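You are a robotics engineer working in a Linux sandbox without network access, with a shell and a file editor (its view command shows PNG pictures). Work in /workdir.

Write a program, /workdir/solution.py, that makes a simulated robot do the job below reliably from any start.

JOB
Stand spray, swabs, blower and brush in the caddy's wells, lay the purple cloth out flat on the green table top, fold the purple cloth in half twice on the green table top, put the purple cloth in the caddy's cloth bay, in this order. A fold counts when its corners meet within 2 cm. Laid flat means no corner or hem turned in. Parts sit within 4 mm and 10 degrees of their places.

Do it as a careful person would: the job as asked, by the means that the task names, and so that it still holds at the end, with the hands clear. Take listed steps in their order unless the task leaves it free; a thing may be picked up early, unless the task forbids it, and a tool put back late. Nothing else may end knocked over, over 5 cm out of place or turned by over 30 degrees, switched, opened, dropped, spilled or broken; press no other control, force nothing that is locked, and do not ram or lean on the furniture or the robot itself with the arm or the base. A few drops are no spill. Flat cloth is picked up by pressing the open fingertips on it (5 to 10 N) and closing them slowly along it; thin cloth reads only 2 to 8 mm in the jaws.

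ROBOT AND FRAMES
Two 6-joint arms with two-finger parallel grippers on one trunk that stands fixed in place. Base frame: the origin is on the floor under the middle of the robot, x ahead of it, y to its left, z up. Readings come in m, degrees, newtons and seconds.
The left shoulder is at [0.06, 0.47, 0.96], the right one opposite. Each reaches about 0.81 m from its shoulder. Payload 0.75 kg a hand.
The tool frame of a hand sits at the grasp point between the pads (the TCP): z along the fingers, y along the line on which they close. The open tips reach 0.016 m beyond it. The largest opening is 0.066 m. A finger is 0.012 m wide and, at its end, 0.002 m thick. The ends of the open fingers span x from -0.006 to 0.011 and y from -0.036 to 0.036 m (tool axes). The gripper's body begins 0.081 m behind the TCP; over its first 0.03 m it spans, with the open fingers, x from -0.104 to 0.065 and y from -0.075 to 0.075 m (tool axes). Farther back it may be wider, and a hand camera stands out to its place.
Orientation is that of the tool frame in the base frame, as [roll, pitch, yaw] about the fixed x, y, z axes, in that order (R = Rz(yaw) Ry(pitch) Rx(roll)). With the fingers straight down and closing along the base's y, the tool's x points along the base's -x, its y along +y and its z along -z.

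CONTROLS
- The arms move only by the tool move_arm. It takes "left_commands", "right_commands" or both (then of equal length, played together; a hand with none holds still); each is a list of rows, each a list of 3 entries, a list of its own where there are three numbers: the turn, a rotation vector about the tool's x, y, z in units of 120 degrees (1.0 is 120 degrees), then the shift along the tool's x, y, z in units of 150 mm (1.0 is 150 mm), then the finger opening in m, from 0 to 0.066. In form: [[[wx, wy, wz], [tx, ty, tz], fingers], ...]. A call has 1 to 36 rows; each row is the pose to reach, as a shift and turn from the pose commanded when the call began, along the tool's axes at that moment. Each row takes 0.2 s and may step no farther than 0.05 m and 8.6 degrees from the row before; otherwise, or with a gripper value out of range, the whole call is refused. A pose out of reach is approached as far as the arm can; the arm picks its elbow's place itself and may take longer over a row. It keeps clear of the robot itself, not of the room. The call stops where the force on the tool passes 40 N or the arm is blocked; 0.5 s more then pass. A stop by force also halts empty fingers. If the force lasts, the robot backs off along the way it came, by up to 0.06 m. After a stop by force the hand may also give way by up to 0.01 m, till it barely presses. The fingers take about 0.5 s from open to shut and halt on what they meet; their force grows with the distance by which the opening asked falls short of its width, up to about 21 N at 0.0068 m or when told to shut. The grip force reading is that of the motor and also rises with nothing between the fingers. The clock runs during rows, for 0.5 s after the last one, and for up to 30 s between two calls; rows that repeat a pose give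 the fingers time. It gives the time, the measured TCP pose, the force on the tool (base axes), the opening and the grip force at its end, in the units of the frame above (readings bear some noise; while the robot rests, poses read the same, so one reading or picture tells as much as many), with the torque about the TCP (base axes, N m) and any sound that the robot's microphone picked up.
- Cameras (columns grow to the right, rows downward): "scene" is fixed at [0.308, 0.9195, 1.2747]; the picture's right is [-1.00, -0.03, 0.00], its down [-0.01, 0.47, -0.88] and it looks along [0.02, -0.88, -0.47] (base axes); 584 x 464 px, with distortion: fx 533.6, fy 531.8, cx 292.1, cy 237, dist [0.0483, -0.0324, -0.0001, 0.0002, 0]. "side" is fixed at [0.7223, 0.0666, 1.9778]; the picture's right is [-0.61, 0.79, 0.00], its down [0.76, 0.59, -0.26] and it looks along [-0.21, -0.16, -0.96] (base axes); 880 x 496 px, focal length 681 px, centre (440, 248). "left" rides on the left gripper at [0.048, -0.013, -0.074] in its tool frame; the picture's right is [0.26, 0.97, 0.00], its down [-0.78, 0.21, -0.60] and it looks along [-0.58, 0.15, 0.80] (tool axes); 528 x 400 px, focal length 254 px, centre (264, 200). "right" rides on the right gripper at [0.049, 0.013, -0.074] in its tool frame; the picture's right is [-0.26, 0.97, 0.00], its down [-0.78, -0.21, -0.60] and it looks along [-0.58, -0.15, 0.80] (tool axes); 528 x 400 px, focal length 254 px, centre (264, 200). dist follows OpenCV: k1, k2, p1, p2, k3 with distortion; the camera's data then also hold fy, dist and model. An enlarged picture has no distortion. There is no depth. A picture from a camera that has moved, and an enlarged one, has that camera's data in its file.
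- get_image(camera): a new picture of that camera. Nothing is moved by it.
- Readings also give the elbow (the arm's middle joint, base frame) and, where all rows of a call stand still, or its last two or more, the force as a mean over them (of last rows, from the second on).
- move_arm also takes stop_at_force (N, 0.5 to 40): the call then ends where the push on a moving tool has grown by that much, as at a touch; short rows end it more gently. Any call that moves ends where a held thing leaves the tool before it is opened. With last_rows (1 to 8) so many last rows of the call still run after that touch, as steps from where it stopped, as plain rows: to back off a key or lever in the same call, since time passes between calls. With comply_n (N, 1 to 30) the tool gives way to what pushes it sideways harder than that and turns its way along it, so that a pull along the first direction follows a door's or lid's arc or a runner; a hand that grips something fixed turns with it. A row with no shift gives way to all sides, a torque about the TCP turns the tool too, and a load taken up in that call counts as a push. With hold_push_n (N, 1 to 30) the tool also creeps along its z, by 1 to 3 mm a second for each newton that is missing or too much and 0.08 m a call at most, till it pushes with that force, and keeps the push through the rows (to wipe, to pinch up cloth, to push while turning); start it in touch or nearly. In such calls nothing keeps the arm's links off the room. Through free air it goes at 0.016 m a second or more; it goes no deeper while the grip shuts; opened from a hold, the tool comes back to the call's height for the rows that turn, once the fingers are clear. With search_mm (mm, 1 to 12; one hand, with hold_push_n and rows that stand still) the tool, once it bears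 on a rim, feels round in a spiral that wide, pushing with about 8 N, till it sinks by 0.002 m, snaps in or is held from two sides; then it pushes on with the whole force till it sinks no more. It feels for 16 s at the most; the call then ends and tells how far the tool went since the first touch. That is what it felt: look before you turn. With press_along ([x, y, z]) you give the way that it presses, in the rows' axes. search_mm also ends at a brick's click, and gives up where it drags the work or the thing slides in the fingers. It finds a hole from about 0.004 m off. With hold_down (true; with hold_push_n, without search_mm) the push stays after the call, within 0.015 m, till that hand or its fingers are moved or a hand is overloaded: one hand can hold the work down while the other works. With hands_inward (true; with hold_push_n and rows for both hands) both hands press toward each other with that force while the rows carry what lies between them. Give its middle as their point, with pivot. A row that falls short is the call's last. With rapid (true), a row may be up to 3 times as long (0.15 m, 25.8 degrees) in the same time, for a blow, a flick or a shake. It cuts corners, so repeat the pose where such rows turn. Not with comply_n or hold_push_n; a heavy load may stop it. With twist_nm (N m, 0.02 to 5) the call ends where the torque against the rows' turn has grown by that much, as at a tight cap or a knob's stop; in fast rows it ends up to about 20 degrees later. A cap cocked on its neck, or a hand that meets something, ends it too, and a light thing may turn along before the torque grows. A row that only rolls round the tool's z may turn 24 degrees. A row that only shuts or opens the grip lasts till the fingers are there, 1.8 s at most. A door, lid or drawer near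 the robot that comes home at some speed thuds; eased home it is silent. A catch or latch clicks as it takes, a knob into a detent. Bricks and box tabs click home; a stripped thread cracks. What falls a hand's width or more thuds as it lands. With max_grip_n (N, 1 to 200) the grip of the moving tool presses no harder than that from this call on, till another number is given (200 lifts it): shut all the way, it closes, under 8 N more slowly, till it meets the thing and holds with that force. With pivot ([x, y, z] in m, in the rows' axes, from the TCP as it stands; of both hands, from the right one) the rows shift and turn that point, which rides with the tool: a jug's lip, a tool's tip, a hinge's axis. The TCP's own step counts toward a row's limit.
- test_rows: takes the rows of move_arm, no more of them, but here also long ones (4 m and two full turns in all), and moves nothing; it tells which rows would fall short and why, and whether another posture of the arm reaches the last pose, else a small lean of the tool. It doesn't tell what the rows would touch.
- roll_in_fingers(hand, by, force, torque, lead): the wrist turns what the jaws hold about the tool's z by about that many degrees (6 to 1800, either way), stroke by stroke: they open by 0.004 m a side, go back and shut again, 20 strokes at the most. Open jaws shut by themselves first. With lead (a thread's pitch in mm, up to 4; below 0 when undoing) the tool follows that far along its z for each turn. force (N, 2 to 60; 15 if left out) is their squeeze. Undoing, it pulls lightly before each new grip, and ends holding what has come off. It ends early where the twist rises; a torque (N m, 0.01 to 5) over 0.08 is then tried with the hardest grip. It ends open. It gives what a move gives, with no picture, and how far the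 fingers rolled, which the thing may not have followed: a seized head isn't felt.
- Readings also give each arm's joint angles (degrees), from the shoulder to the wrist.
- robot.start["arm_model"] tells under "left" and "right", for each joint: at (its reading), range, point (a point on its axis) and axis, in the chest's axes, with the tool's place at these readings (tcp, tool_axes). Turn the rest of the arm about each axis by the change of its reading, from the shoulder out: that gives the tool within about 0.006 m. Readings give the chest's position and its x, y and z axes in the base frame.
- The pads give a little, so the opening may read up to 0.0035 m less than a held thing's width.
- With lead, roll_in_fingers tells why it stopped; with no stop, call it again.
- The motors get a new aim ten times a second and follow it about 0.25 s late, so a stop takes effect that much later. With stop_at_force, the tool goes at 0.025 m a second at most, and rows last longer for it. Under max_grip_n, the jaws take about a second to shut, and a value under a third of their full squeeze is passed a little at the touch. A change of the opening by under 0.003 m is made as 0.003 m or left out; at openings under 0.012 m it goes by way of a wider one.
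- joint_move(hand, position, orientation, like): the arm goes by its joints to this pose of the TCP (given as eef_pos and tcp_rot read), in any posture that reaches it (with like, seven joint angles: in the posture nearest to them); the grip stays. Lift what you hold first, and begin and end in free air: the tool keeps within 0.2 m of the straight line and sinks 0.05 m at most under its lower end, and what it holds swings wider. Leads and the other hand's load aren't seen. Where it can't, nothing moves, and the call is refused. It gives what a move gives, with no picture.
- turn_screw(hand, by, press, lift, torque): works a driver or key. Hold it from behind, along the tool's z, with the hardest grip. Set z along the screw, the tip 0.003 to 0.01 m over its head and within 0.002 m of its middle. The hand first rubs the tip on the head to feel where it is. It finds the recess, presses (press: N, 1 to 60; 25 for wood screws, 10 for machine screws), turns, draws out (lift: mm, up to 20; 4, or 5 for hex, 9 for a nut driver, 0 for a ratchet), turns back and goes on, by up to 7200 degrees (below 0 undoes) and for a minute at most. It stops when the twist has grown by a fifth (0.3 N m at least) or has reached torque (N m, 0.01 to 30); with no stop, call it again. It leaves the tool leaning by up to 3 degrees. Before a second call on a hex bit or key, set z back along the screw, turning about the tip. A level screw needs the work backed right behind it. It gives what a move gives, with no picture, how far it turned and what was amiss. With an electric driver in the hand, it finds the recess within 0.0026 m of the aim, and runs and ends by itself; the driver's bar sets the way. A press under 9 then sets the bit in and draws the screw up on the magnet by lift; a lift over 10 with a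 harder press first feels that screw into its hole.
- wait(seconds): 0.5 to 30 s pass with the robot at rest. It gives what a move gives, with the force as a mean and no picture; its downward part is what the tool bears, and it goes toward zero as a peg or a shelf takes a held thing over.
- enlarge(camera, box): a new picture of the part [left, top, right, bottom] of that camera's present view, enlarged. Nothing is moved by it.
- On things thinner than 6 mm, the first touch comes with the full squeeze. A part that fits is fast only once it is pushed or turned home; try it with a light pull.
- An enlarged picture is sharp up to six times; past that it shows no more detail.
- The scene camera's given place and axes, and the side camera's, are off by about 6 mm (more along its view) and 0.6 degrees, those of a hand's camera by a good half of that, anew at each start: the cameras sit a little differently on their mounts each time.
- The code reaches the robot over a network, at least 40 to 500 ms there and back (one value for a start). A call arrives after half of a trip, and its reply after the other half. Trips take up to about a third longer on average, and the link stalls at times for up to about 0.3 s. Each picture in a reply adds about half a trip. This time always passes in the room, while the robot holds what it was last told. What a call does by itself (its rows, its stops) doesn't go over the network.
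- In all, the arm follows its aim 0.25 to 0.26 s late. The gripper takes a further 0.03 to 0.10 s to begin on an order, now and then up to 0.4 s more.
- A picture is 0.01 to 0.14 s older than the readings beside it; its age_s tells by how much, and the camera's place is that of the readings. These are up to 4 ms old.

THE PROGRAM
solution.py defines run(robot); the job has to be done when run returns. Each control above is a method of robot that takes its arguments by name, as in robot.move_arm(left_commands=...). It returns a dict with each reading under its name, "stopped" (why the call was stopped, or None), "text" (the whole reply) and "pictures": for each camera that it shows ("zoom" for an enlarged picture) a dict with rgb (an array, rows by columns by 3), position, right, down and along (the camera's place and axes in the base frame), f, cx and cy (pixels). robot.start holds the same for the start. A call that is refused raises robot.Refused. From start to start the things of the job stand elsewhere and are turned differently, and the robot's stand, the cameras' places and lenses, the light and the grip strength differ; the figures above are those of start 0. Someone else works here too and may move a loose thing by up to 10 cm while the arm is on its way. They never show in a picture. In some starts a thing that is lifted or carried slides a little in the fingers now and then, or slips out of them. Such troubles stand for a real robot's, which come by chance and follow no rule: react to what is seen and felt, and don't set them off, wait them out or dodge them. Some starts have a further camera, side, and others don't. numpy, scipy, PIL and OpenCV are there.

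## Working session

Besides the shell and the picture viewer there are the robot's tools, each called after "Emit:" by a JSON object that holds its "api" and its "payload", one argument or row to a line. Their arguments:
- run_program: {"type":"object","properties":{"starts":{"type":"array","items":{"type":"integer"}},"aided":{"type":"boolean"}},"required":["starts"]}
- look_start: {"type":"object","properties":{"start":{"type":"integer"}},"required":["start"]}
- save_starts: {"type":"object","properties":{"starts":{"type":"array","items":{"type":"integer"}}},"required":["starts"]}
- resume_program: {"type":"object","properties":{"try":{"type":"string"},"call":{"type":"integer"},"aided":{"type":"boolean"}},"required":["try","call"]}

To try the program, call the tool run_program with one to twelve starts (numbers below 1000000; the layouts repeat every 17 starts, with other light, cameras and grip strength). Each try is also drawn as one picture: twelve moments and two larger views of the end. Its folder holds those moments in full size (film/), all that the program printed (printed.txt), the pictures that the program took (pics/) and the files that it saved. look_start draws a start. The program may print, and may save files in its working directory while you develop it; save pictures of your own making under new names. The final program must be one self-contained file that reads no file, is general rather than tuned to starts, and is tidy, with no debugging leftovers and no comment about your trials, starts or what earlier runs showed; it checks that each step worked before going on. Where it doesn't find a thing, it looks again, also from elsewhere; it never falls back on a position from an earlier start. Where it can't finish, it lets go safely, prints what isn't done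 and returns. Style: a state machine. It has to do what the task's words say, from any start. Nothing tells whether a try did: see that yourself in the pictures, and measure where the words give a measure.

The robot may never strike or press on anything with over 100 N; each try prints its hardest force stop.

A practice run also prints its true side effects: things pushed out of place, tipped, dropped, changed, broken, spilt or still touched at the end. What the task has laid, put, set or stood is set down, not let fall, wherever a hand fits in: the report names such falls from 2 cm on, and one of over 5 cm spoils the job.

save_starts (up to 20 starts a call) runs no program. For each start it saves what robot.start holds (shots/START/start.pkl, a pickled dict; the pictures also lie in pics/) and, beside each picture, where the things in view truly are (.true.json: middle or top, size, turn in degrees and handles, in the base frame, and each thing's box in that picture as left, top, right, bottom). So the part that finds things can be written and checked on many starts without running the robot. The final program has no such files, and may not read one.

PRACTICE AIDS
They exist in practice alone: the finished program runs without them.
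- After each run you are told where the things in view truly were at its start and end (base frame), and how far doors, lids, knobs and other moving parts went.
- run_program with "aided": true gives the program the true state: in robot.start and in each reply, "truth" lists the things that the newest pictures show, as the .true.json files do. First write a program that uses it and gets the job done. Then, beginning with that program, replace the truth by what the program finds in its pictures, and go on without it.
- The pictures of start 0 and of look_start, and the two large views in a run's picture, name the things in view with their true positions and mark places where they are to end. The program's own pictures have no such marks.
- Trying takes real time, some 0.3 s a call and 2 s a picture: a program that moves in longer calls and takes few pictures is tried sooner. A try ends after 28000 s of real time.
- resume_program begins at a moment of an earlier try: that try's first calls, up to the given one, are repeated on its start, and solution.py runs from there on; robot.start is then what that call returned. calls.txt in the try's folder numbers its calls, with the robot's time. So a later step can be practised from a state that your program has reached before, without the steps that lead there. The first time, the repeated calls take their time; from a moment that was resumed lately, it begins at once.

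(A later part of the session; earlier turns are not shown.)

View /tmp/m.png

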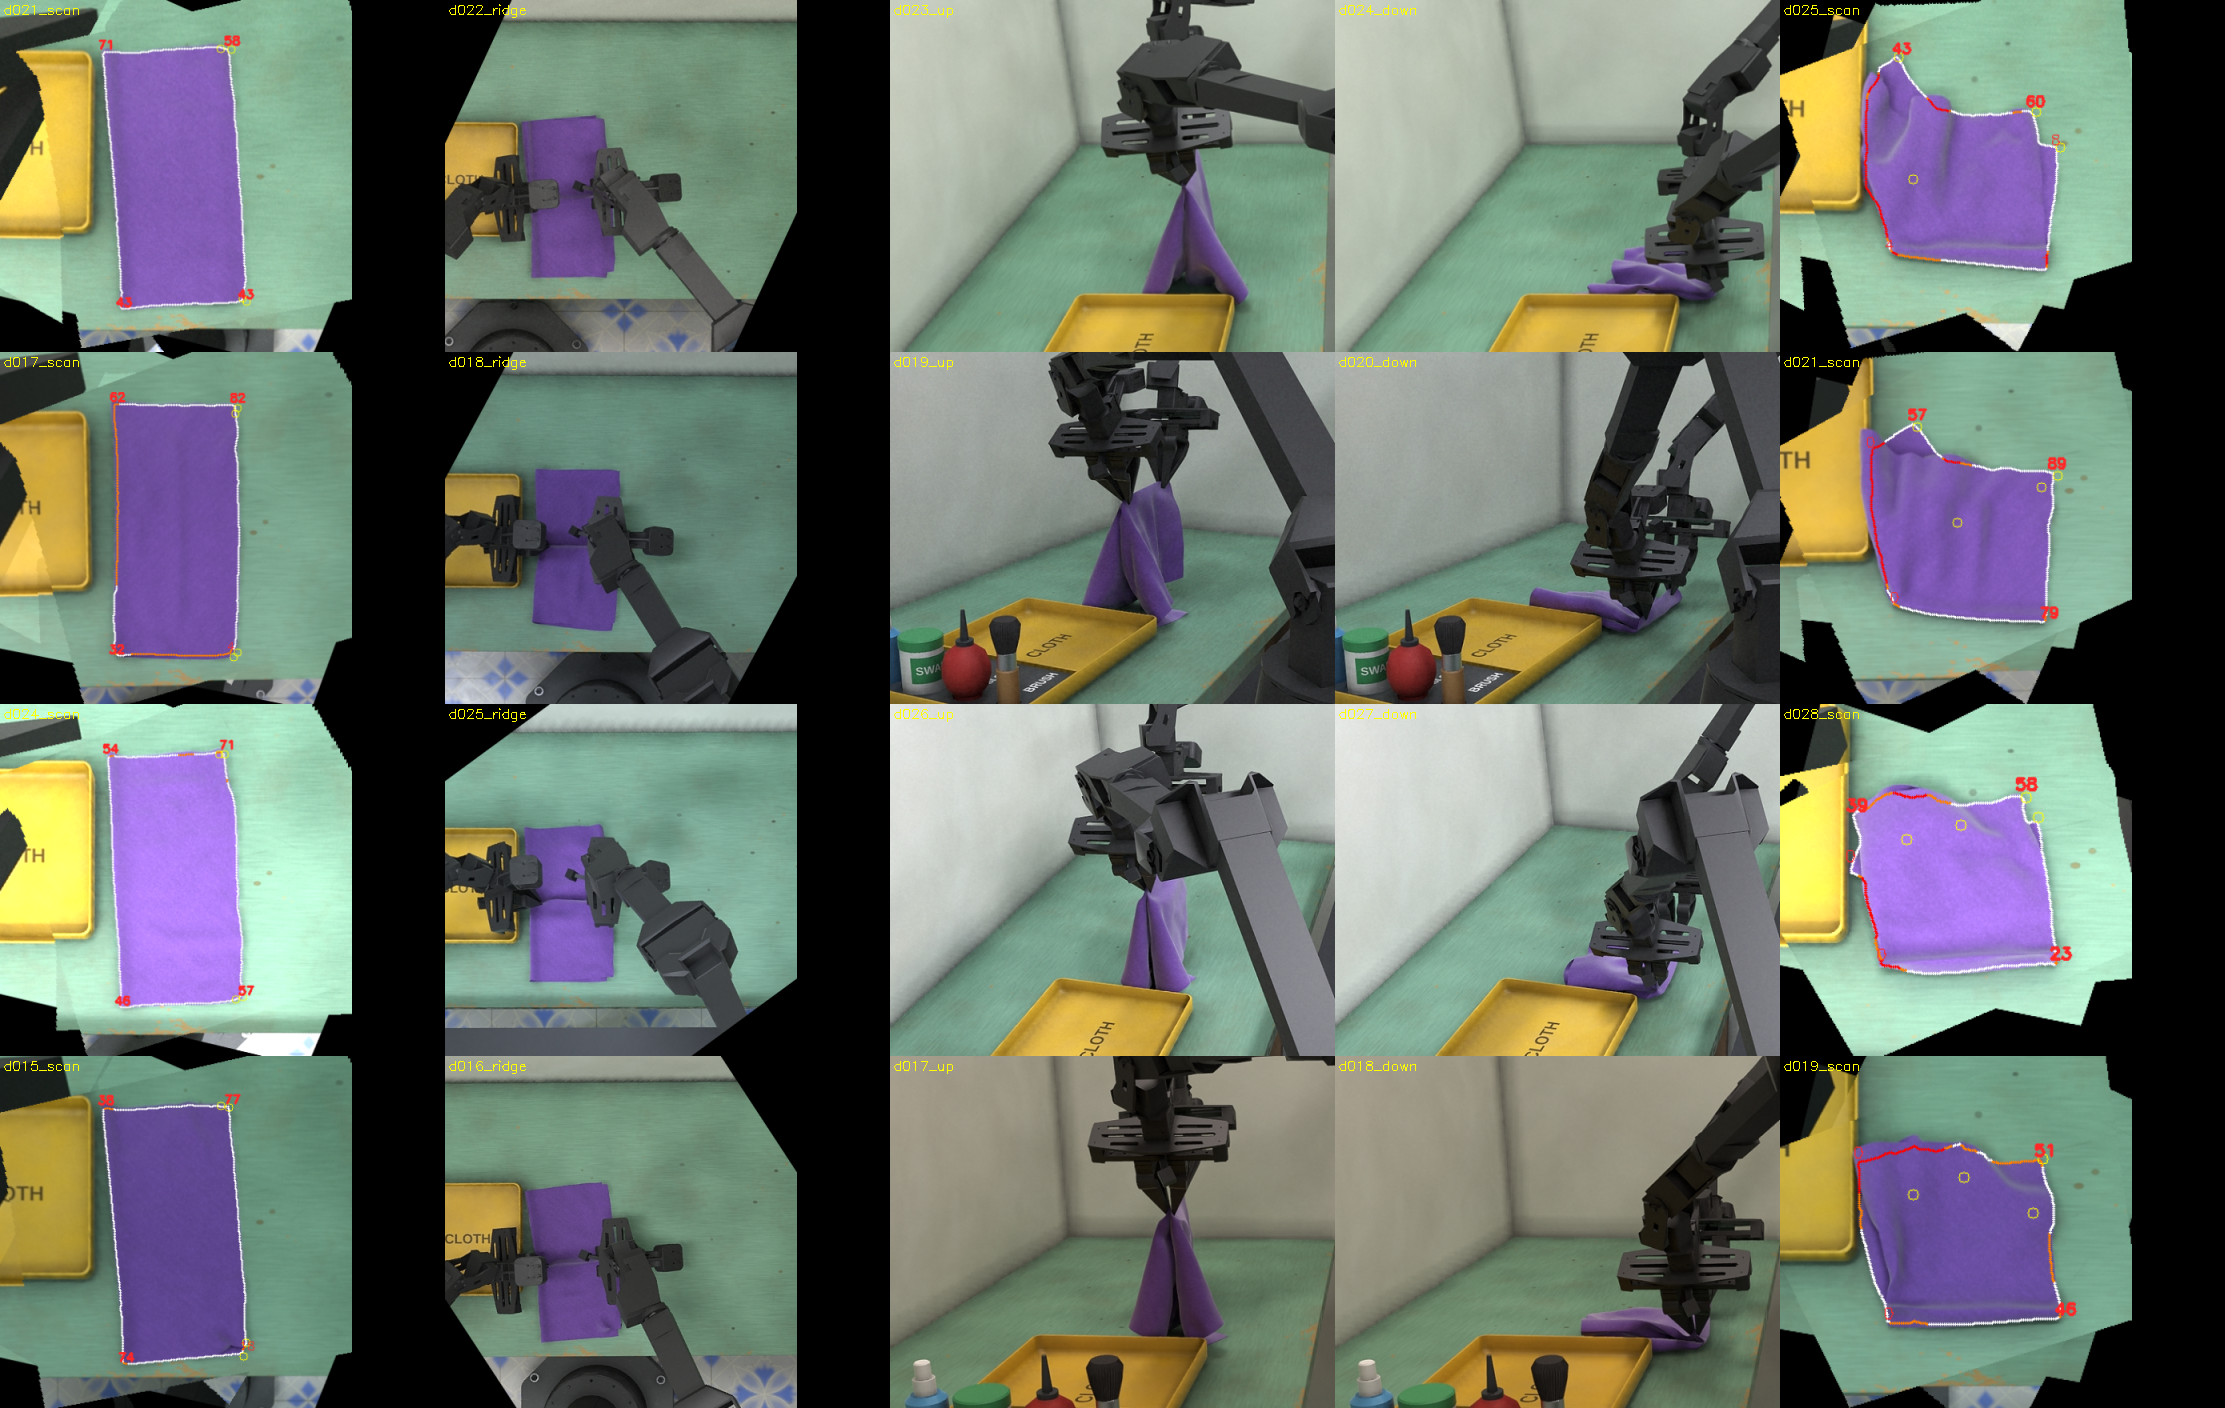

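```bash
cd /workdir && ls runs/061_start11 | head; for r in 051 056 061 063 064 066 068 069 080 082 083 085 089; do d=runs/${r}_start11; echo "== $r"; f=$(ls $d/*.py 2>/dev/null | head -1); [ -n "$f" ] && grep -n "RIDGE = \|pinch_ridge(" $f | cut -c1-160; done; cat runs/080_start11/printed.txt | cut -c1-200 | head -60
```

```text
calls.txt
d000_scan.png
d001_ridge.png
d002_up.png
d003_down.png
d004_scan.png
film
film.png
pics
printed.txt
== 051
== 056
== 061
2025:    def pinch_ridge(self, poses, gap):
2390:        hands.pinch_ridge(self.within_reach(sheet, self.first_grips), hands.GAP)
2401:        hands.pinch_ridge(self.within_reach(sheet, self.second_grips), self.WIDE)
== 063
2037:    def pinch_ridge(self, poses, gap):
2406:        hands.pinch_ridge(self.within_reach(sheet, self.first_grips), hands.GAP)
2417:        hands.pinch_ridge(self.within_reach(sheet, self.second_grips), self.WIDE)
== 064
2026:    def pinch_ridge(self, poses, gap):
2395:        hands.pinch_ridge(self.within_reach(sheet, self.first_grips), hands.GAP)
2406:        hands.pinch_ridge(self.within_reach(sheet, self.second_grips), self.WIDE)
2416:        hands.pinch_ridge(self.within_reach(sheet, self.last_grips), self.AROUND)
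== 066
2045:    def pinch_ridge(self, poses, gap):
2414:        hands.pinch_ridge(self.within_reach(sheet, self.first_grips), hands.GAP)
2425:        hands.pinch_ridge(self.within_reach(sheet, self.second_grips), self.WIDE)
2435:        hands.pinch_ridge(self.within_reach(sheet, self.last_grips), self.AROUND)
== 068
2053:    def pinch_ridge(self, poses, gap, within=0.002):
2426:        hands.pinch_ridge(self.within_reach(sheet, self.first_grips)[1], hands.GAP, within=0.001)
2450:        hands.pinch_ridge(poses, self.AROUND)
2478:        hands.pinch_ridge(self.within_reach(sheet, self.edge_grips)[1], self.AROUND)
== 069
2053:    def pinch_ridge(self, poses, gap, within=0.002):
2426:        hands.pinch_ridge(self.within_reach(sheet, self.first_grips)[1], hands.GAP, within=0.001)
2450:        hands.pinch_ridge(poses, self.AROUND)
2481:        hands.pinch_ridge(self.within_reach(sheet, self.edge_grips)[1], self.AROUND)
== 080
2131:    def pinch_ridge(self, poses, gap, within=0.002):
2520:        hands.pinch_ridge(self.within_reach(sheet, self.first_grips)[1], hands.GAP, within=0.001)
2544:        hands.pinch_ridge(poses, self.AROUND)
2575:        hands.pinch_ridge(self.within_reach(sheet, self.edge_grips)[1], self.AROUND)
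== 082
2131:    def pinch_ridge(self, poses, gap, within=0.002):
2520:        hands.pinch_ridge(self.within_reach(sheet, self.first_grips)[1], hands.GAP, within=0.001)
2544:        hands.pinch_ridge(poses, self.AROUND)
2575:        hands.pinch_ridge(self.within_reach(sheet, self.edge_grips)[1], self.AROUND)
== 083
2131:    def pinch_ridge(self, poses, gap, within=0.002):
2520:        hands.pinch_ridge(self.within_reach(sheet, self.first_grips)[1], hands.GAP, within=0.001)
2544:        hands.pinch_ridge(poses, self.AROUND)
2575:        hands.pinch_ridge(self.within_reach(sheet, self.edge_grips)[1], self.AROUND)
== 085
2109:    def pinch_ridge(self, poses, gap, within=0.002, still=(0, 0)):
2513:        hands.pinch_ridge(self.within_reach(sheet, self.first_grips), hands.GAP, within=0.001)
2524:        hands.pinch_ridge(self.within_reach(sheet, self.second_grips), self.WIDE)
2533:        hands.pinch_ridge(poses, self.AROUND, still=direction(heading(poses[1].tip - poses[0].tip) + 90))
== 089
2165:    def pinch_ridge(self, poses, gap, within=0.0015, still=(0, 0), push=PUSH):
2452:    RIDGE = 0.043       # the opening with which a ridge is pinched up
2569:        hands.pinch_ridge(self.within_reach(sheet, self.first_grips), self.RIDGE)
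2580:        hands.pinch_ridge(self.within_reach(sheet, self.second_grips), self.RIDGE)
2589:        hands.pinch_ridge(poses, self.AROUND, still=direction(heading(poses[1].tip - poses[0].tip) + 90), push=6)
{'gap': 0.044} [[304, -166, 2], [611, -150, 2], [624, -147, 1], [306, -163, 1]]
      miss left [-1.  -0.4  0.1] 0.004
      miss right [ 1.7 -1.8  1. ] 0.001
      miss right [2.3 2.5 2. ] -0.005
      miss right [ 0.   1.3 -0.6] 0.001
[(array([ 1.4, -1.6,  6.1]), -88.2820691064658), (array([2.7, 0.6, 4.4]), -88.2820691064658)]
   w15 w 0.0146 [ 465.3 -135.     4.2] slope 0.003 [-1.8 -0.7 11.3] [[324, -170, 2], [595, -150, 2], [607, -150, 1], [322, -165, 1]]
      hover [-1.8  2.1  0.1] [-2.7 -1.9  0.9]
      hover [-1.8  2.4  0.5] [-2.5 -1.5  2.2]
      hover [-0.4  1.5  3.2] [-2.3 -1.4  2.3]
   shut w 0.0024 [ 463.7 -136.2    7.1] slope -0.020 [-5.3 -3.1  2.1] [[332, -174, 1], [577, -161, 1], [605, -152, 1], [318, -159, 1]]
[0.0023, 0.0024]
   up w 0.0024 [ 458.9 -136.9   13.4] slope -0.039 [ 2.4  3.5 -6.1] [[329, -174, 1], [573, -161, 1], [601, -152, 1], [316, -159, 1]]
  snap 3 up [[0.44, -0.186, 0.785], [0.468, -0.168, 0.78], [0.467, -0.165, 0.759], [0.444, -0.161, 0.76]] 0.07 0.922 {}
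   widths [0.0023, 0.0024]
  snap 4 down [[0.329, -0.185, 0.741], [0.332, -0.172, 0.741], [0.315, -0.171, 0.741], [0.311, -0.165, 0.743]] 0.23 0.783 {}
  snap 5 end [[0.33, -0.185, 0.741], [0.332, -0.172, 0.741], [0.315, -0.171, 0.741], [0.312, -0.165, 0.743]] 0.27 0.765 {}
[[328, -183, 1], [330, -170, 1], [313, -169, 1], [310, -163, 3]] [7, 13, 17, 21, 21, 27]
real 3.8
```

```bash
cd /workdir && for r in 051 056 061 063 064 066 068 069; do d=runs/${r}_start11; echo "== $r"; grep -n "" $d/calls.txt | awk -F: '$1>247' | grep -i "move_arm" | cut -c1-220 | sed -n 1,3p; done; sed -n 275,290p runs/061_start11/calls.txt | cut -c1-400; cat runs/061_start11/printed.txt | cut -c1-220 | head -40
```

```text
== 051
248:248 443.1 s move_arm
249:249 443.9 s move_arm
250:250 445.8 s move_arm
== 056
249:249 443.4 s move_arm
250:250 445.9 s move_arm
253:253 448.4 s move_arm
== 061
249:249 443.4 s move_arm
250:250 445.9 s move_arm
253:253 448.4 s move_arm
== 063
249:249 443.5 s move_arm
250:250 445.9 s move_arm
253:253 448.4 s move_arm
== 064
249:249 443.4 s move_arm
250:250 445.9 s move_arm
253:253 448.4 s move_arm
== 066
249:249 443.5 s move_arm
250:250 445.9 s move_arm
253:253 448.5 s move_arm
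== 068
249:249 443.5 s move_arm
250:250 445.9 s move_arm
253:253 448.5 s move_arm
== 069
249:249 443.5 s move_arm
250:250 445.9 s move_arm
253:253 448.5 s move_arm
275 498.3 s move_arm
276 501.6 s move_arm
277 501.7 s enlarge
278 503.3 s move_arm
279 504.7 s move_arm
280 508.6 s move_arm
281 514.5 s move_arm
282 514.6 s get_image
283 514.8 s enlarge
284 517.0 s move_arm
285 517.1 s enlarge
286 519.0 s move_arm
287 519.1 s enlarge
inspect call 2 real 0.0
   scan d000 area 0.51  open 0.5 [[304, -166, 2], [611, -150, 2], [624, -147, 1], [306, -163, 1]]
     sheet [151, 317, 156, 317] fill 1.01 lacks [2, -1, 0, 0] raised [1, 2, 2, 1] at [310, -165] pairs [4, 13, 305, 307, 318, 321]
fold call 11 real 0.3
   ridge (array([ 2.8, -4.2,  6.2]), 'yaw -88 lean 30 slope 0.001', array([-4.8,  4.7, 10.8])) (array([2.4, 1.9, 6.6]), 'yaw 92 lean 30 slope 0.004', array([-1.9, -1.8,  8.9]))
         (array([ 2.9, -5.5,  5.8]), 0.0026, array([ 2.6, -2.3,  9.5])) (array([3.2, 1.8, 6.2]), 0.0067, array([-0.4, -1.2, 10. ]))
  snap 1 ridge [[0.337, -0.165, 0.741], [0.592, -0.152, 0.742], [0.607, -0.149, 0.741], [0.325, -0.152, 0.741]] 0.43 0.769 {}
  snap 2 up [[0.448, -0.151, 0.77], [0.468, -0.139, 0.775], [0.463, -0.135, 0.756], [0.447, -0.132, 0.757]] 0.07 0.926 {}
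   widths [0.0026, 0.0023]
  snap 3 down [[0.297, -0.161, 0.741], [0.307, -0.148, 0.741], [0.29, -0.144, 0.741], [0.285, -0.145, 0.743]] 0.23 0.784 {}
inspect call 33 real 3.1
   scan d004 area 0.27  open 0.27 [[295, -160, 1], [306, -146, 1], [289, -142, 1], [283, -144, 3]]
     sheet [152, 164, 172, 158] fill 1.00 lacks [6, 9, 9, 3] raised [5, 2, 1, 4] at [288, -154] pairs [7, 17, 18, 19, 20, 23]
```

```bash
cd /workdir && for r in 061 063 064 066 085; do d=runs/${r}_start11; echo "== $r"; f=$(ls $d/*.py | head -1); grep -n "WIDE" $f | head -2 | cut -c1-160;  awk '/def pinch_ridge/,/def span/' $f | grep -v "DEV\|^$\|def span" | tail -n +3; grep -E "^         \(array|snap . ridge|snap 2 up" $d/printed.txt | head -3| cut -c1-200; done; grep -n "WIDE =" /tmp/src_ctx1[3-7]/h_fold.py; for s in runs/084_start*; do awk '/^fold/{n++} n==2' $s/log.txt | grep -E "ridge|widths|pairs| up " | head -5 | cut -c1-200; done
```

```text
== 061
2273:    WIDE = 0.064        # the opening with which two layers are pinched
2323:        return self.grips(self.across(sheet, sheet.side_facing(direction(90)), (0.02, 0.024)) + shift, self.WIDE)
        self.make_way()
        for hand, pose in zip(HANDS, poses):
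            self.touch(hand, pose, gap, PUSH)
            self.even_out(hand, 0.0, PUSH)
        self.rig.set_fingers(dict.fromkeys(HANDS, 0.0), rows=round(gap / STRIDE))
        self.rise(0.04, *HANDS)
        if not all(map(self.holds, HANDS)):
            raise Trouble("a hand got no hold of the cloth")
         (array([ 2.9, -5.5,  5.8]), 0.0026, array([ 2.6, -2.3,  9.5])) (array([3.2, 1.8, 6.2]), 0.0067, array([-0.4, -1.2, 10. ]))
  snap 1 ridge [[0.337, -0.165, 0.741], [0.592, -0.152, 0.742], [0.607, -0.149, 0.741], [0.325, -0.152, 0.741]] 0.43 0.769 {}
  snap 2 up [[0.448, -0.151, 0.77], [0.468, -0.139, 0.775], [0.463, -0.135, 0.756], [0.447, -0.132, 0.757]] 0.07 0.926 {}
== 063
2289:    WIDE = 0.064        # the opening with which two layers are pinched
2339:        return self.grips(self.across(sheet, sheet.side_facing(direction(90)), (0.02, 0.024)) + shift, self.WIDE)
        self.make_way()
        for hand, pose in zip(HANDS, poses):
            self.touch(hand, pose, gap, PUSH)
            self.even_out(hand, 0.0, PUSH)
        self.rig.set_fingers(dict.fromkeys(HANDS, NARROW), rows=round((gap - NARROW) / STRIDE))
        self.hover(HOVER, *HANDS)
        self.rig.set_fingers(dict.fromkeys(HANDS, 0.0), rows=2)
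        self.rise(0.02, *HANDS)
        if not all(map(self.holds, HANDS)):
            raise Trouble("a hand got no hold of the cloth")
  snap 1 ridge [[0.339, -0.172, 0.742], [0.59, -0.153, 0.742], [0.604, -0.153, 0.741], [0.342, -0.169, 0.741]] 0.42 0.768 {}
         (array([-7.2,  3.4, 10.4]), 0.0136, array([ 4.2, -4. , -5.8])) (array([-2.3, -2.1,  9.4]), 0.0135, array([ 4.6,  2.5, -4.2]))
         (array([-6.6,  2.7, 11.7]), 0.0026, array([11.5, -9.5,  0.2])) (array([-2.5, -2.2,  9.9]), 0.0026, array([5.4, 4.2, 0. ]))
== 064
2278:    WIDE = 0.064        # the opening with which two layers are pinched
2328:        return self.grips(self.across(sheet, sheet.side_facing(direction(90)), (0.02, 0.024)) + shift, self.WIDE)
        self.make_way()
        for hand, pose in zip(HANDS, poses):
            self.touch(hand, pose, gap, PUSH)
            self.even_out(hand, pose.R[2, 1], PUSH)
        self.rig.set_fingers(dict.fromkeys(HANDS, NARROW), rows=round((gap - NARROW) / STRIDE))
        self.hover(*HANDS)
        self.rig.set_fingers(dict.fromkeys(HANDS, 0.0), rows=2)
        self.rise(0.02, *HANDS)
        if not all(map(self.holds, HANDS)):
            raise Trouble("a hand got no hold of the cloth")
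  snap 1 ridge [[0.335, -0.165, 0.742], [0.593, -0.148, 0.742], [0.607, -0.148, 0.741], [0.337, -0.163, 0.741]] 0.43 0.766 {}
         (array([ 0.2, -1.9, 12.4]), 0.0139, array([-9.3,  8.8,  2.3])) (array([ 4.7,  1.1, 14.1]), 0.0121, array([-0.4, -0.5, -1.8]))
         (array([ 1.4, -2.2, 12.3]), 0.0025, array([ 1.1, -0.5,  1.4])) (array([ 6.2,  2.2, 16.4]), 0.0026, array([ 4.1,  1.7, -1.7]))
== 066
2297:    WIDE = 0.064        # the opening with which two layers are pinched
2347:        return self.grips(self.across(sheet, sheet.side_facing(direction(90)), (0.02, 0.024)) + shift, self.WIDE)
        self.make_way()
        for hand, pose in zip(HANDS, poses):
            self.touch(hand, pose, gap, PUSH, within=0.0008)
            self.even_out(hand, pose.R[2, 1], PUSH)
        self.rig.set_fingers(dict.fromkeys(HANDS, NARROW), rows=round((gap - NARROW) / STRIDE))
        self.hover(*HANDS)
        self.rig.set_fingers(dict.fromkeys(HANDS, 0.0), rows=2)
        self.rise(0.02, *HANDS)
        if not all(map(self.holds, HANDS)):
            raise Trouble("a hand got no hold of the cloth")
  snap 1 ridge [[0.328, -0.164, 0.742], [0.588, -0.15, 0.742], [0.601, -0.149, 0.741], [0.33, -0.161, 0.741]] 0.42 0.767 {}
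         (array([-0.4, -0.8,  9. ]), 0.0124, array([-8.2,  8.7,  2.3])) (array([2.7, 1.4, 9. ]), 0.011, array([-6.7, -3.6,  0.9]))
         (array([-1. , -0.5,  8.8]), 0.0064, array([-0.9,  0.5,  0.2])) (array([3.1, 1.8, 9.5]), 0.0054, array([-1.1, -0.5,  1. ]))
== 085
2396:    WIDE = 0.06         # the opening with which two layers are pinched
2442:        return self.grips(self.across(sheet, sheet.side_facing(direction(90)), (0.02, 0.024)) + shift, self.WIDE)
        self.make_way()
        self.approach("left", poses[0], gap)
        self.make_sure("left")
        for hand, pose in zip(HANDS, poses):
            self.touch(hand, pose, gap, self.PUSH, within)
            self.even_out(hand, pose.R[2, 1], self.PUSH)
        for width in np.linspace(gap, 0.017, round((gap - 0.017) / 0.014) + 1)[1:]:
            self.gather(width, still)
        self.hover(*HANDS)
        for width in (0.011, 0.0):
            self.rig.set_fingers(dict.fromkeys(HANDS, width), rows=2 if width == 0 else 1)
        self.rise(0.02, *HANDS)
        if not all(map(self.holds, HANDS)):
            raise Trouble("a hand got no hold of the cloth")
/tmp/src_ctx16/h_fold.py:6:    WIDE = 0.06         # the opening with which two layers are pinched
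/tmp/src_ctx17/h_fold.py:6:    WIDE = 0.06         # the opening with which two layers are pinched
   ridge (array([ 3.6, -1.9,  8. ]), 'yaw -88 lean 37 slope 0.004', array([-2. ,  2.1, 10.8])) (array([0.6, 1.7, 4.2]), 'yaw -88 lean 0 slope 0.002', array([-3.8, -2.7,  9.9]))
  snap 26 ridge [[0.351, -0.231, 0.741], [0.606, -0.191, 0.743], [0.596, -0.185, 0.743], [0.318, -0.201, 0.745]] 0.46 0.767 {}
  snap 27 up [[0.455, -0.224, 0.783], [0.471, -0.187, 0.76], [0.48, -0.14, 0.741], [0.413, -0.135, 0.742]] 0.1 0.925 {}
   widths [0.0021, 0.0088]
     sheet [205, 163, 163, 164] fill 0.97 lacks [27, 9, 5, 1] raised [3, 4, 4, 2] at [336, -214] pairs [37, 60, 60, 69, 101, 121]
   ridge (array([ 0.9, -0.5,  5.1]), 'yaw -84 lean 30 slope 0.005', array([ 3.8, -3.3,  7.7])) (array([2.7, 0.9, 1.1]), 'yaw -84 lean 0 slope 0.000', array([-6.4, -1.9, 12. ]))
  snap 33 ridge [[0.36, -0.002, 0.741], [0.383, -0.312, 0.741], [0.666, -0.298, 0.741], [0.66, 0.006, 0.741]] 0.92 0.759 {}
     sheet [309, 308, 310, 278] fill 1.00 lacks [3, 9, 4, 2] raised [2, 2, 3, 3] at [389, -304] pairs [279, 301, 303, 311, 420, 424]
     sheet [314, 304, 308, 304] fill 1.00 lacks [12, 6, 3, 2] raised [2, 0, 2, 3] at [378, -384] pairs [299, 299, 307, 308, 427, 431]
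     sheet [313, 306, 308, 303] fill 0.99 lacks [12, 7, 3, 2] raised [2, 0, 2, 3] at [377, -383] pairs [299, 299, 305, 309, 427, 430]
   ridge (array([ 1.2, -1. ,  5. ]), 'yaw -90 lean 20 slope 0.002', array([-5.4,  4.4,  9.5])) (array([-2.2, -0.8,  0.6]), 'yaw -90 lean 0 slope 0.003', array([-3.5, -1.2,  8.5]))
  snap 19 ridge [[0.615, -0.304, 0.741], [0.598, 0.011, 0.743], [0.317, 0.006, 0.741], [0.316, -0.303, 0.749]] 0.92 0.754 {}
     sheet [307, 288, 317, 301] fill 1.00 lacks [5, -2, 3, 7] raised [1, 2, 0, 2] at [324, -310] pairs [277, 300, 310, 315, 422, 429]
   ridge (array([ 0.6, -2.4,  5.4]), 'yaw -86 lean 30 slope 0.003', array([ 2.6, -2.2,  8.9])) (array([0.1, 1.6, 2.5]), 'yaw -86 lean 20 slope 0.002', array([-3.1, -0.8,  9.3]))
  snap 17 ridge [[0.556, -0.192, 0.741], [0.295, -0.205, 0.741], [0.292, -0.207, 0.741], [0.539, -0.191, 0.767]] 0.41 0.772 {}
  snap 18 up [[0.428, -0.206, 0.778], [0.421, -0.191, 0.776], [0.416, -0.196, 0.777], [0.456, -0.195, 0.79]] 0.08 0.934 {}
   widths [0.0024, 0.0029]
     sheet [156, 156, 159, 156] fill 1.01 lacks [4, 3, 5, 2] raised [5, 2, 6, 4] at [287, -214] pairs [12, 14, 19, 30, 32, 33]
   ridge (array([ 2.1, -1.5,  7.3]), 'yaw -87 lean 37 slope 0.005', array([ 3.9, -1.3,  9.9])) (array([ 0.5, -0.2,  1. ]), 'yaw -87 lean 0 slope 0.004', array([ 6.2,  4.8, 11.4]))
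  snap 17 ridge [[0.65, -0.122, 0.744], [0.383, -0.16, 0.741], [0.389, -0.159, 0.742], [0.64, -0.144, 0.743]] 0.42 0.772 {}
  snap 18 up [[0.515, -0.127, 0.757], [0.496, -0.159, 0.779], [0.495, -0.158, 0.786], [0.51, -0.158, 0.781]] 0.06 0.934 {}
   widths [0.0024, 0.0024]
     sheet [162, 156, 157, 174] fill 1.00 lacks [15, -1, 1, 2] raised [1, 1, 2, 2] at [379, -161] pairs [14, 21, 34, 34, 42, 59]
```

```bash
cd /workdir && for r in 17 18 21 23 27 30 31; do echo "== $r"; awk '/^fold/{n++} n==2' runs/093_start$r/log.txt | grep -E "level|snap|cut" | head -6 | cut -c1-200; done; for r in 081 086 087 088 090; do echo == $r; cut -c1-200 runs/${r}_start11/printed.txt | head -24; done
```

```text
== 17
      level right -0.0025 [0.13 0.14 0.15 0.13 0.15 0.14 0.15 0.25 0.35]
      level left -0.0040 [0.16 0.11 0.1  0.09 0.2  0.15 0.17 0.21 0.2  0.21 0.32]
  snap 22 ridge [[0.671, -0.126, 0.745], [0.365, -0.147, 0.741], [0.377, -0.161, 0.741], [0.664, -0.142, 0.741]] 0.48 0.758 {}
  snap 23 up [[0.583, -0.061, 0.746], [0.436, -0.048, 0.741], [0.512, -0.154, 0.768], [0.522, -0.157, 0.77]] 0.15 0.924 {}
  snap 24 down [[0.603, -0.008, 0.747], [0.478, -0.024, 0.741], [0.512, -0.177, 0.742], [0.548, -0.152, 0.741]] 0.31 0.781 {}
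  snap 28 hang [[0.441, -0.052, 1.084], [0.484, -0.184, 0.856], [0.468, -0.321, 1.09], [0.48, -0.305, 1.095]] 0.25 1.105 {}
== 18
      level left 0.0077 [0.06 0.08 0.1  0.15 0.02 0.1  0.24]
      level right 0.0010 [0.06 0.04 0.03 0.1  0.08 0.11 0.14 0.33]
  snap 24 ridge [[0.611, -0.201, 0.741], [0.614, -0.191, 0.745], [0.329, -0.216, 0.741], [0.332, -0.217, 0.741]] 0.46 0.758 {}
  snap 25 up [[0.483, -0.214, 0.767], [0.475, -0.199, 0.76], [0.449, -0.211, 0.758], [0.449, -0.21, 0.767]] 0.08 0.917 {}
  snap 26 down [[0.489, -0.205, 0.742], [0.5, -0.187, 0.747], [0.491, -0.204, 0.741], [0.484, -0.19, 0.74]] 0.23 0.769 {}
      level left 0.0662 [-0.06 -0.06  0.13]
== 21
      level right 0.0028 [0.13 0.21 0.23 0.23 0.22 0.22 0.25 0.37]
      level left 0.0005 [ 0.12 -0.09  0.09 -0.16  0.14 -0.04  0.08  0.06  0.28]
  snap 18 ridge [[0.316, -0.148, 0.741], [0.33, -0.154, 0.742], [0.616, -0.162, 0.741], [0.617, -0.156, 0.741]] 0.47 0.759 {}
  snap 19 up [[0.395, -0.082, 0.741], [0.437, -0.16, 0.77], [0.472, -0.167, 0.764], [0.535, -0.069, 0.741]] 0.15 0.921 {}
  snap 20 down [[0.438, -0.063, 0.741], [0.476, -0.15, 0.743], [0.488, -0.167, 0.741], [0.538, -0.023, 0.741]] 0.29 0.79 {}
  snap 24 hang [[0.373, -0.167, 0.821], [0.376, -0.014, 0.955], [0.365, -0.13, 0.971], [0.354, -0.292, 1.086]] 0.2 1.1 {}
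== 23
      level right 0.0018 [0.05 0.06 0.12 0.18 0.18 0.22 0.38]
      level left -0.0051 [0.06 0.05 0.04 0.15 0.01 0.18 0.13 0.22 0.34]
  snap 25 ridge [[0.282, -0.205, 0.741], [0.566, -0.187, 0.741], [0.569, -0.181, 0.742], [0.275, -0.194, 0.741]] 0.46 0.761 {}
  snap 26 up [[0.411, -0.201, 0.765], [0.422, -0.189, 0.764], [0.466, -0.122, 0.741], [0.367, -0.111, 0.741]] 0.12 0.918 {}
  snap 27 down [[0.456, -0.199, 0.742], [0.473, -0.187, 0.746], [0.45, -0.129, 0.741], [0.437, -0.08, 0.741]] 0.25 0.774 {}
  snap 30 hang [[0.397, -0.25, 0.995], [0.343, -0.157, 0.993], [0.385, -0.085, 1.01], [0.316, -0.167, 0.816]] 0.17 1.095 {}
== 27
      level right 0.0048 [0.01 0.   0.02 0.06 0.06 0.11 0.2 ]
      level left 0.0030 [0.01 0.05 0.09 0.16 0.15 0.15 0.15 0.3 ]
  snap 31 ridge [[0.326, -0.164, 0.741], [0.611, -0.142, 0.741], [0.607, -0.147, 0.741], [0.306, -0.152, 0.746]] 0.47 0.756 {}
  snap 32 up [[0.473, -0.155, 0.78], [0.45, -0.136, 0.758], [0.461, -0.109, 0.741], [0.384, -0.055, 0.744]] 0.12 0.921 {}
  snap 33 down [[0.471, -0.155, 0.75], [0.464, -0.117, 0.741], [0.462, -0.065, 0.741], [0.414, -0.031, 0.744]] 0.25 0.776 {}
  snap 36 hang [[0.394, -0.177, 1.073], [0.388, -0.166, 1.069], [0.397, -0.067, 1.018], [0.402, -0.04, 0.883]] 0.19 1.103 {}
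== 30
      level left 0.0005 [0.17 0.18 0.17 0.18 0.19 0.27 0.27 0.31 0.35]
      level right 0.0009 [0.09 0.01 0.14 0.14 0.19 0.13 0.17 0.17 0.19 0.32]
  snap 16 ridge [[0.657, -0.128, 0.741], [0.364, -0.159, 0.741], [0.388, -0.165, 0.741], [0.653, -0.139, 0.744]] 0.46 0.76 {}
  snap 17 up [[0.539, -0.083, 0.741], [0.437, -0.06, 0.741], [0.497, -0.151, 0.775], [0.519, -0.142, 0.761]] 0.13 0.918 {}
  snap 18 down [[0.525, -0.075, 0.74], [0.509, -0.029, 0.741], [0.489, -0.14, 0.752], [0.542, -0.15, 0.741]] 0.27 0.779 {}
  snap 21 hang [[0.464, -0.069, 0.986], [0.48, -0.084, 0.837], [0.42, -0.17, 1.106], [0.467, -0.151, 1.111]] 0.18 1.111 {}
== 31
      level left 0.0048 [0.17 0.16 0.18 0.18 0.2  0.18 0.19 0.34]
      level right 0.0021 [ 0.1   0.08 -0.03  0.08  0.09  0.14  0.14  0.2   0.23]
  snap 24 ridge [[0.293, -0.159, 0.759], [0.567, -0.152, 0.741], [0.572, -0.151, 0.741], [0.291, -0.157, 0.744]] 0.43 0.762 {}
  snap 25 up [[0.386, -0.16, 0.773], [0.442, -0.16, 0.77], [0.443, -0.156, 0.759], [0.411, -0.159, 0.769]] 0.08 0.92 {}
  snap 26 down [[0.464, -0.144, 0.741], [0.477, -0.141, 0.742], [0.485, -0.138, 0.741], [0.474, -0.131, 0.741]] 0.23 0.772 {}
      level left 0.0396 [0.26 0.24 0.23 0.22 0.18 0.17 0.32 0.35 0.41]
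== 081
{'gap': 0.044, 'steps': [0.029, 0.015, 'h', 0.0115, 0.008, 0.005, 0.0018]} [[304, -166, 2], [611, -150, 2], [624, -147, 1], [306, -163, 1]]
      miss left [-0.4 -0.7  1. ] 0.001
      miss right [ 3.2 -0.9  1.5] -0.004
      miss right [0.9 2.2 1.2] -0.004
down w [0.0438, 0.044] F [0.1, 0.5] z [np.float64(6.0), np.float64(4.2)] near T/B [0 0 0] [0 0 0] far [-1  1  0] [0 0 0] top 0.754
0.029 w [0.0291, 0.0273] F [1.0, 2.1] z [np.float64(6.0), np.float64(4.4)] near T/B [ 8 -2  0] [ 7 -1  0] far [-10  -1   0] [-10  -4   0] top 0.756
0.015 w [0.0143, 0.015] F [0.1, 0.0] z [np.float64(6.1), np.float64(4.6)] near T/B [18 -2 -1] [9 2 0] far [-16   0   0] [-18  -5   0] top 0.759
      hover [-1.5  3.2  0.3] [-1.2 -0.6  0.3]
      hover [-1.7  3.7  0.9] [-2.1 -1.   1.3]
      hover [0.1 2.3 4.5] [0.7 1.1 5.4]
h w [0.0146, 0.0152] F [0.1, 0.0] z [np.float64(10.6), np.float64(10.0)] near T/B [16 -2 -1] [7 3 0] far [-16   1   0] [-18  -4   0] top 0.762
0.0115 w [0.0116, 0.0112] F [0.0, 0.0] z [np.float64(10.5), np.float64(10.4)] near T/B [16 -2 -1] [7 3 0] far [-16   1   0] [-18  -4   0] top 0.762
0.008 w [0.0083, 0.0084] F [0.1, 0.0] z [np.float64(10.4), np.float64(10.3)] near T/B [15 -1 -1] [7 3 0] far [-16   1   0] [-18  -4   0] top 0.762
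0.005 w [0.0042, 0.0042] F [0.6, 0.0] z [np.float64(10.0), np.float64(10.3)] near T/B [15 -1 -1] [7 3 0] far [-16   1   0] [-18  -4   0] top 0.761
0.0018 w [0.0022, 0.0022] F [32.1, 2.7] z [np.float64(9.8), np.float64(10.2)] near T/B [15 -1 -1] [7 3 0] far [-16   1   0] [-18  -4   0] top 0.761
up2 w [0.0022, 0.0022] F [31.8, 2.5] z [np.float64(13.3), np.float64(17.0)] near T/B [14 -1 -1] [5 3 0] far [-18   5   0] [-19   1   0] top 0.769
up8 w [0.0022, 0.0022] F [32.3, 2.7] z [np.float64(71.2), np.float64(77.4)] near T/B [40  1 -1] [32  5  0] far [-53   1   0] [-54  -4   0] top 0.828
up16 w [0.0022, 0.0022] F [31.6, 2.4] z [np.float64(150.6), np.float64(156.6)] near T/B [131   0   8] [123  24   0] far [-140   -5   15] [-136   14    0] top 0.906
real 3.3
== 086
(0.06, 8, 0.015, 0) slope 0.0143 0.0143 0.0141 y [1. 0.] F 12.1 8.9 tq [-0.01, 0.61, -0.1] w 0.0243 near T/B [ 24 -11] [ 24 -11] far [-21 -13] [-14 -11] back [  4 -11  -5   4] real 0.7
(0.06, 8, -0.015, 0) slope 0.0059 -0.0146 -0.0197 y [1. 0.] F 10.4 12.5 tq [0.22, -0.48, 0.05] w 0.0244 near T/B [ 9 -6] [ 9 -6] far [-16 -11] [-20 -14] back [ 8 -1 -4  8] real 1.5
(0.06, 8, 0, 0.005) slope 0.0065 0.0031 0.0048 y [1.  0.1] F 8.8 10.3 tq [0.17, -0.27, 0.02] w 0.024 near T/B [ 25 -13] [ 25 -12] far [-12  -7] [-14 -10] back [4 6 3 3] real 2.1
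(0.06, 18, None, 0.005) slope 0.0227 0.0227 0.0210 y [1.  0.1] F 20.1 21.3 tq [-0.02, 0.9, -0.04] w 0.0243 near T/B [17 -6] [18 -6] far [-8 -4] [-3 -2] back [ 1 -3  1  2] real 2.9
(0.06, 18, None, -0.005) slope 0.0174 0.0174 0.0259 y [1.  0.1] F 20.4 21.1 tq [-0.03, 0.86, 0.0] w 0.0244 near T/B [22 -7] [22 -6] far [-8 -4] [-5 -3] back [-1 -1  2  0] real 3.6
(0.052, 18, None, 0) slope 0.0224 0.0224 0.0290 y [1.  0.1] F 20.9 19.1 tq [-0.04, 0.81, 0.0] w 0.0242 near T/B [17 -7] [15 -7] far [-2 -1] [-2 -2] back [ 0 -1 -1 -1] real 4.1
(0.052, 8, 0, 0) slope 0.0053 0.0002 0.0019 y [1.  0.1] F 8.9 10.2 tq [0.23, -0.28, 0.03] w 0.0219 near T/B [ 17 -10] [ 15 -10] far [-13 -10] [-12 -10] back [ 0  2  2 -1] real 5.0
(0.044, 18, None, 0) slope 0.0229 0.0229 0.0246 y [1.  0.1] F 22.3 22.1 tq [-0.06, 0.75, 0.0] w 0.0235 near T/B [10 -3] [ 8 -3] far [-6 -2] [0 0] back [ 2 -4  1  0] real 6.1
== 087
left 8
  cmd 0.029 slope 0.0325 z 6.9 x 460.2 tq -0.59 [ 5.6 -3.6 10.9]
  cmd 0.019 slope 0.0266 z 6.9 x 459.8 tq 0.03 [-3.5  2.8  9.7]
  cmd 0.009 slope 0.0192 z 7.0 x 459.2 tq 0.09 [-5.2  3.9  9.7]
  cmd -0.001 slope 0.0148 z 6.8 x 459.3 tq 0.07 [-6.3  4.6 10.7]
  cmd -0.011 slope -0.0014 z 6.4 x 459.4 tq 0.15 [-6.   5.2 10.2]
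  cmd -0.021 slope -0.0015 z 6.3 x 459.4 tq 0.30 [-7.1  5.3 11.4]
  cmd -0.031 slope -0.0047 z 6.4 x 459.4 tq 0.50 [-6.7  6.3 11.7]
  cmd -0.041 slope -0.0138 z 6.3 x 459.6 tq 0.59 [-7.9  7.6 11.9]
  cmd -0.051 slope -0.0229 z 6.6 x 459.6 tq 0.53 [-7.5  6.7 11. ]
  cmd -0.061 slope -0.0287 z 6.6 x 459.8 tq 0.64 [-7.9  7.1 12.3]
  cmd -0.051 slope -0.0316 z 6.8 x 460.2 tq 0.27 [-0.1  0.1 10.5]
  cmd -0.041 slope -0.0213 z 6.5 x 461.1 tq 0.18 [ 5.1 -3.4 11. ]
  cmd -0.031 slope -0.0095 z 6.1 x 461.2 tq 0.20 [ 4.9 -3.7 11.5]
  cmd -0.021 slope -0.0019 z 6.0 x 461.0 tq -0.04 [ 5.4 -5.4 10.7]
  cmd -0.011 slope 0.0027 z 6.2 x 461.2 tq -0.46 [ 5.5 -3.7 11.4]
  cmd -0.001 slope 0.0029 z 6.1 x 461.3 tq -0.56 [ 4.9 -3.1 11.2]
  cmd 0.009 slope 0.0089 z 6.1 x 461.4 tq -0.54 [ 5.7 -4.9 11.5]
  cmd 0.019 slope 0.0194 z 6.5 x 461.3 tq -0.62 [ 4.8 -4.2 10.8]
real 1.3
right 8
  cmd 0.030 slope 0.0349 z 4.9 x 461.1 tq -0.58 [ 2.5  1.5 13.9]
  cmd 0.020 slope 0.0281 z 4.9 x 460.6 tq 0.05 [-4.9 -3.9  9.1]
  cmd 0.010 slope 0.0212 z 4.6 x 460.6 tq 0.04 [-5.7 -5.3  9.7]
== 088
      level right -0.0010 [0.02 0.05 0.09 0.05 0.12 0.11 0.34]
(0.043, 0, 0) miss -0.5 g w 0.0168 F 0.0 near [18 18] far [-16 -17] | 7 w 0.0072 F 2.4 near [18 18] far [-18 -17] | 0 w 0.0027 F 33.0 near [21 21] far [-25 -24] | up w 0.0027 F 33.4 near [19 19] far [
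      level right 0.0073 [-0.1  -0.06 -0.07 -0.06  0.01  0.17]
(0.066, -4, 0) miss -0.2 g w 0.0161 F 2.6 near [30 15] far [2 1] | 7 w 0.0062 F 0.2 near [35 18] far [2 1] | 0 w 0.0022 F 32.8 near [36 19] far [2 1] | up w 0.0022 F 33.0 near [41 23] far [5 4] | [18 
      level right -0.0038 [0.05 0.03 0.09 0.08 0.09 0.14 0.2  0.51]
(0.066, 4, 0) miss 1.4 g w 0.0158 F 2.5 near [-2 -1] far [-27 -34] | 7 w 0.0067 F 0.3 near [-2 -1] far [-26 -37] | 0 w 0.0027 F 33.1 near [-2 -1] far [-29 -44] | up w 0.0027 F 33.0 near [-2 -1] far [-
      level right -0.0047 [-0.01  0.02 -0.03  0.04 -0.01  0.12  0.11  0.36]
(0.043, -7, 0.003) miss 0.8 g w 0.0167 F 0.1 near [-3 -8] far [3 3] | 7 w 0.0072 F 0.1 near [15  1] far [3 3] | 0 w 0.0024 F 33.1 near [12  5] far [3 3] | up w 0.0024 F 32.8 near [10 14] far [4 4] | [
      level right -0.0021 [0.16 0.16 0.2  0.2  0.22 0.24 0.24 0.54]
(0.043, 7, -0.003) miss 0.3 g w 0.0173 F 0.0 near [0 0] far [0 3] | 7 w 0.0072 F 0.2 near [0 0] far [-3 -5] | 0 w 0.002 F 33.3 near [0 0] far [ -7 -11] | up w 0.002 F 33.0 near [-1  0] far [-15 -18] |
      level right 0.0016 [-0.23 -0.01 -0.04 -0.07 -0.05 -0.06  0.08  0.34]
(0.066, 0, 0.003) miss 0.7 g w 0.017 F 0.2 near [23 24] far [-3  1] | 7 w 0.0066 F 0.1 near [22 24] far [-3  1] | 0 w 0.0037 F 4.7 near [24 27] far [-2  2] | up w 0.0037 F 4.6 near [23 26] far [-4  0]
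== 090
clock 14:43:09
inspect call 2 real 0.0
   scan d000 area 0.26  open 0.26 [[508, -165, 2], [495, -166, 1], [510, -163, 1], [495, -163, 14]]
     sheet [159, 158, 156, 155] fill 1.01 lacks [2, 3, 4, 4] raised [4, 1, 4, 1] at [357, -166] pairs [3, 13, 13, 15, 18, 20]
spread call 9 real 0.2
   pair #2+4 q0.57 #3+136 q0.34 False
   pair #2+150 q0.15 #2+4 q0.57 False
   pair #2+150 q0.15 #3+136 q0.34 True
   pinch left [ 0.489 -0.036] yaw -47 lean 30 0.0018
   pinch right [ 0.385 -0.152] yaw -91 lean 10 0.0098
   stretch 0.161 0.168
  snap 1 hang [[0.419, -0.118, 1.011], [0.392, -0.214, 0.965], [0.394, -0.238, 0.928], [0.43, -0.13, 1.032]] 0.18 1.106 {}
  snap 2 laid [[0.432, -0.113, 0.741], [0.393, -0.182, 0.741], [0.35, -0.189, 0.741], [0.445, -0.123, 0.74]] 0.27 0.775 {}
   laid False short 0.120 t 574.5
  snap 3 unpinched [[0.443, -0.089, 0.741], [0.376, -0.171, 0.741], [0.336, -0.186, 0.741], [0.458, -0.098, 0.741]] 0.32 0.766 {}
inspect call 38 real 3.7
   scan d004 area 0.33  open 0.33 [[530, -99, 1], [486, -183, 1], [448, -206, 1], [547, -105, 1]]
spread call 47 real 4.1
   pair #2+12 q0.00 #0+119 q0.19 False
   shift [ -0.08   0.01 -30.  ]
inspect call 53 real 4.6
   scan d005 area 0.35  open 0.35 [[504, -91, 1], [395, -148, 1], [351, -151, 1], [515, -105, 1]]
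clock 14:47:58
```

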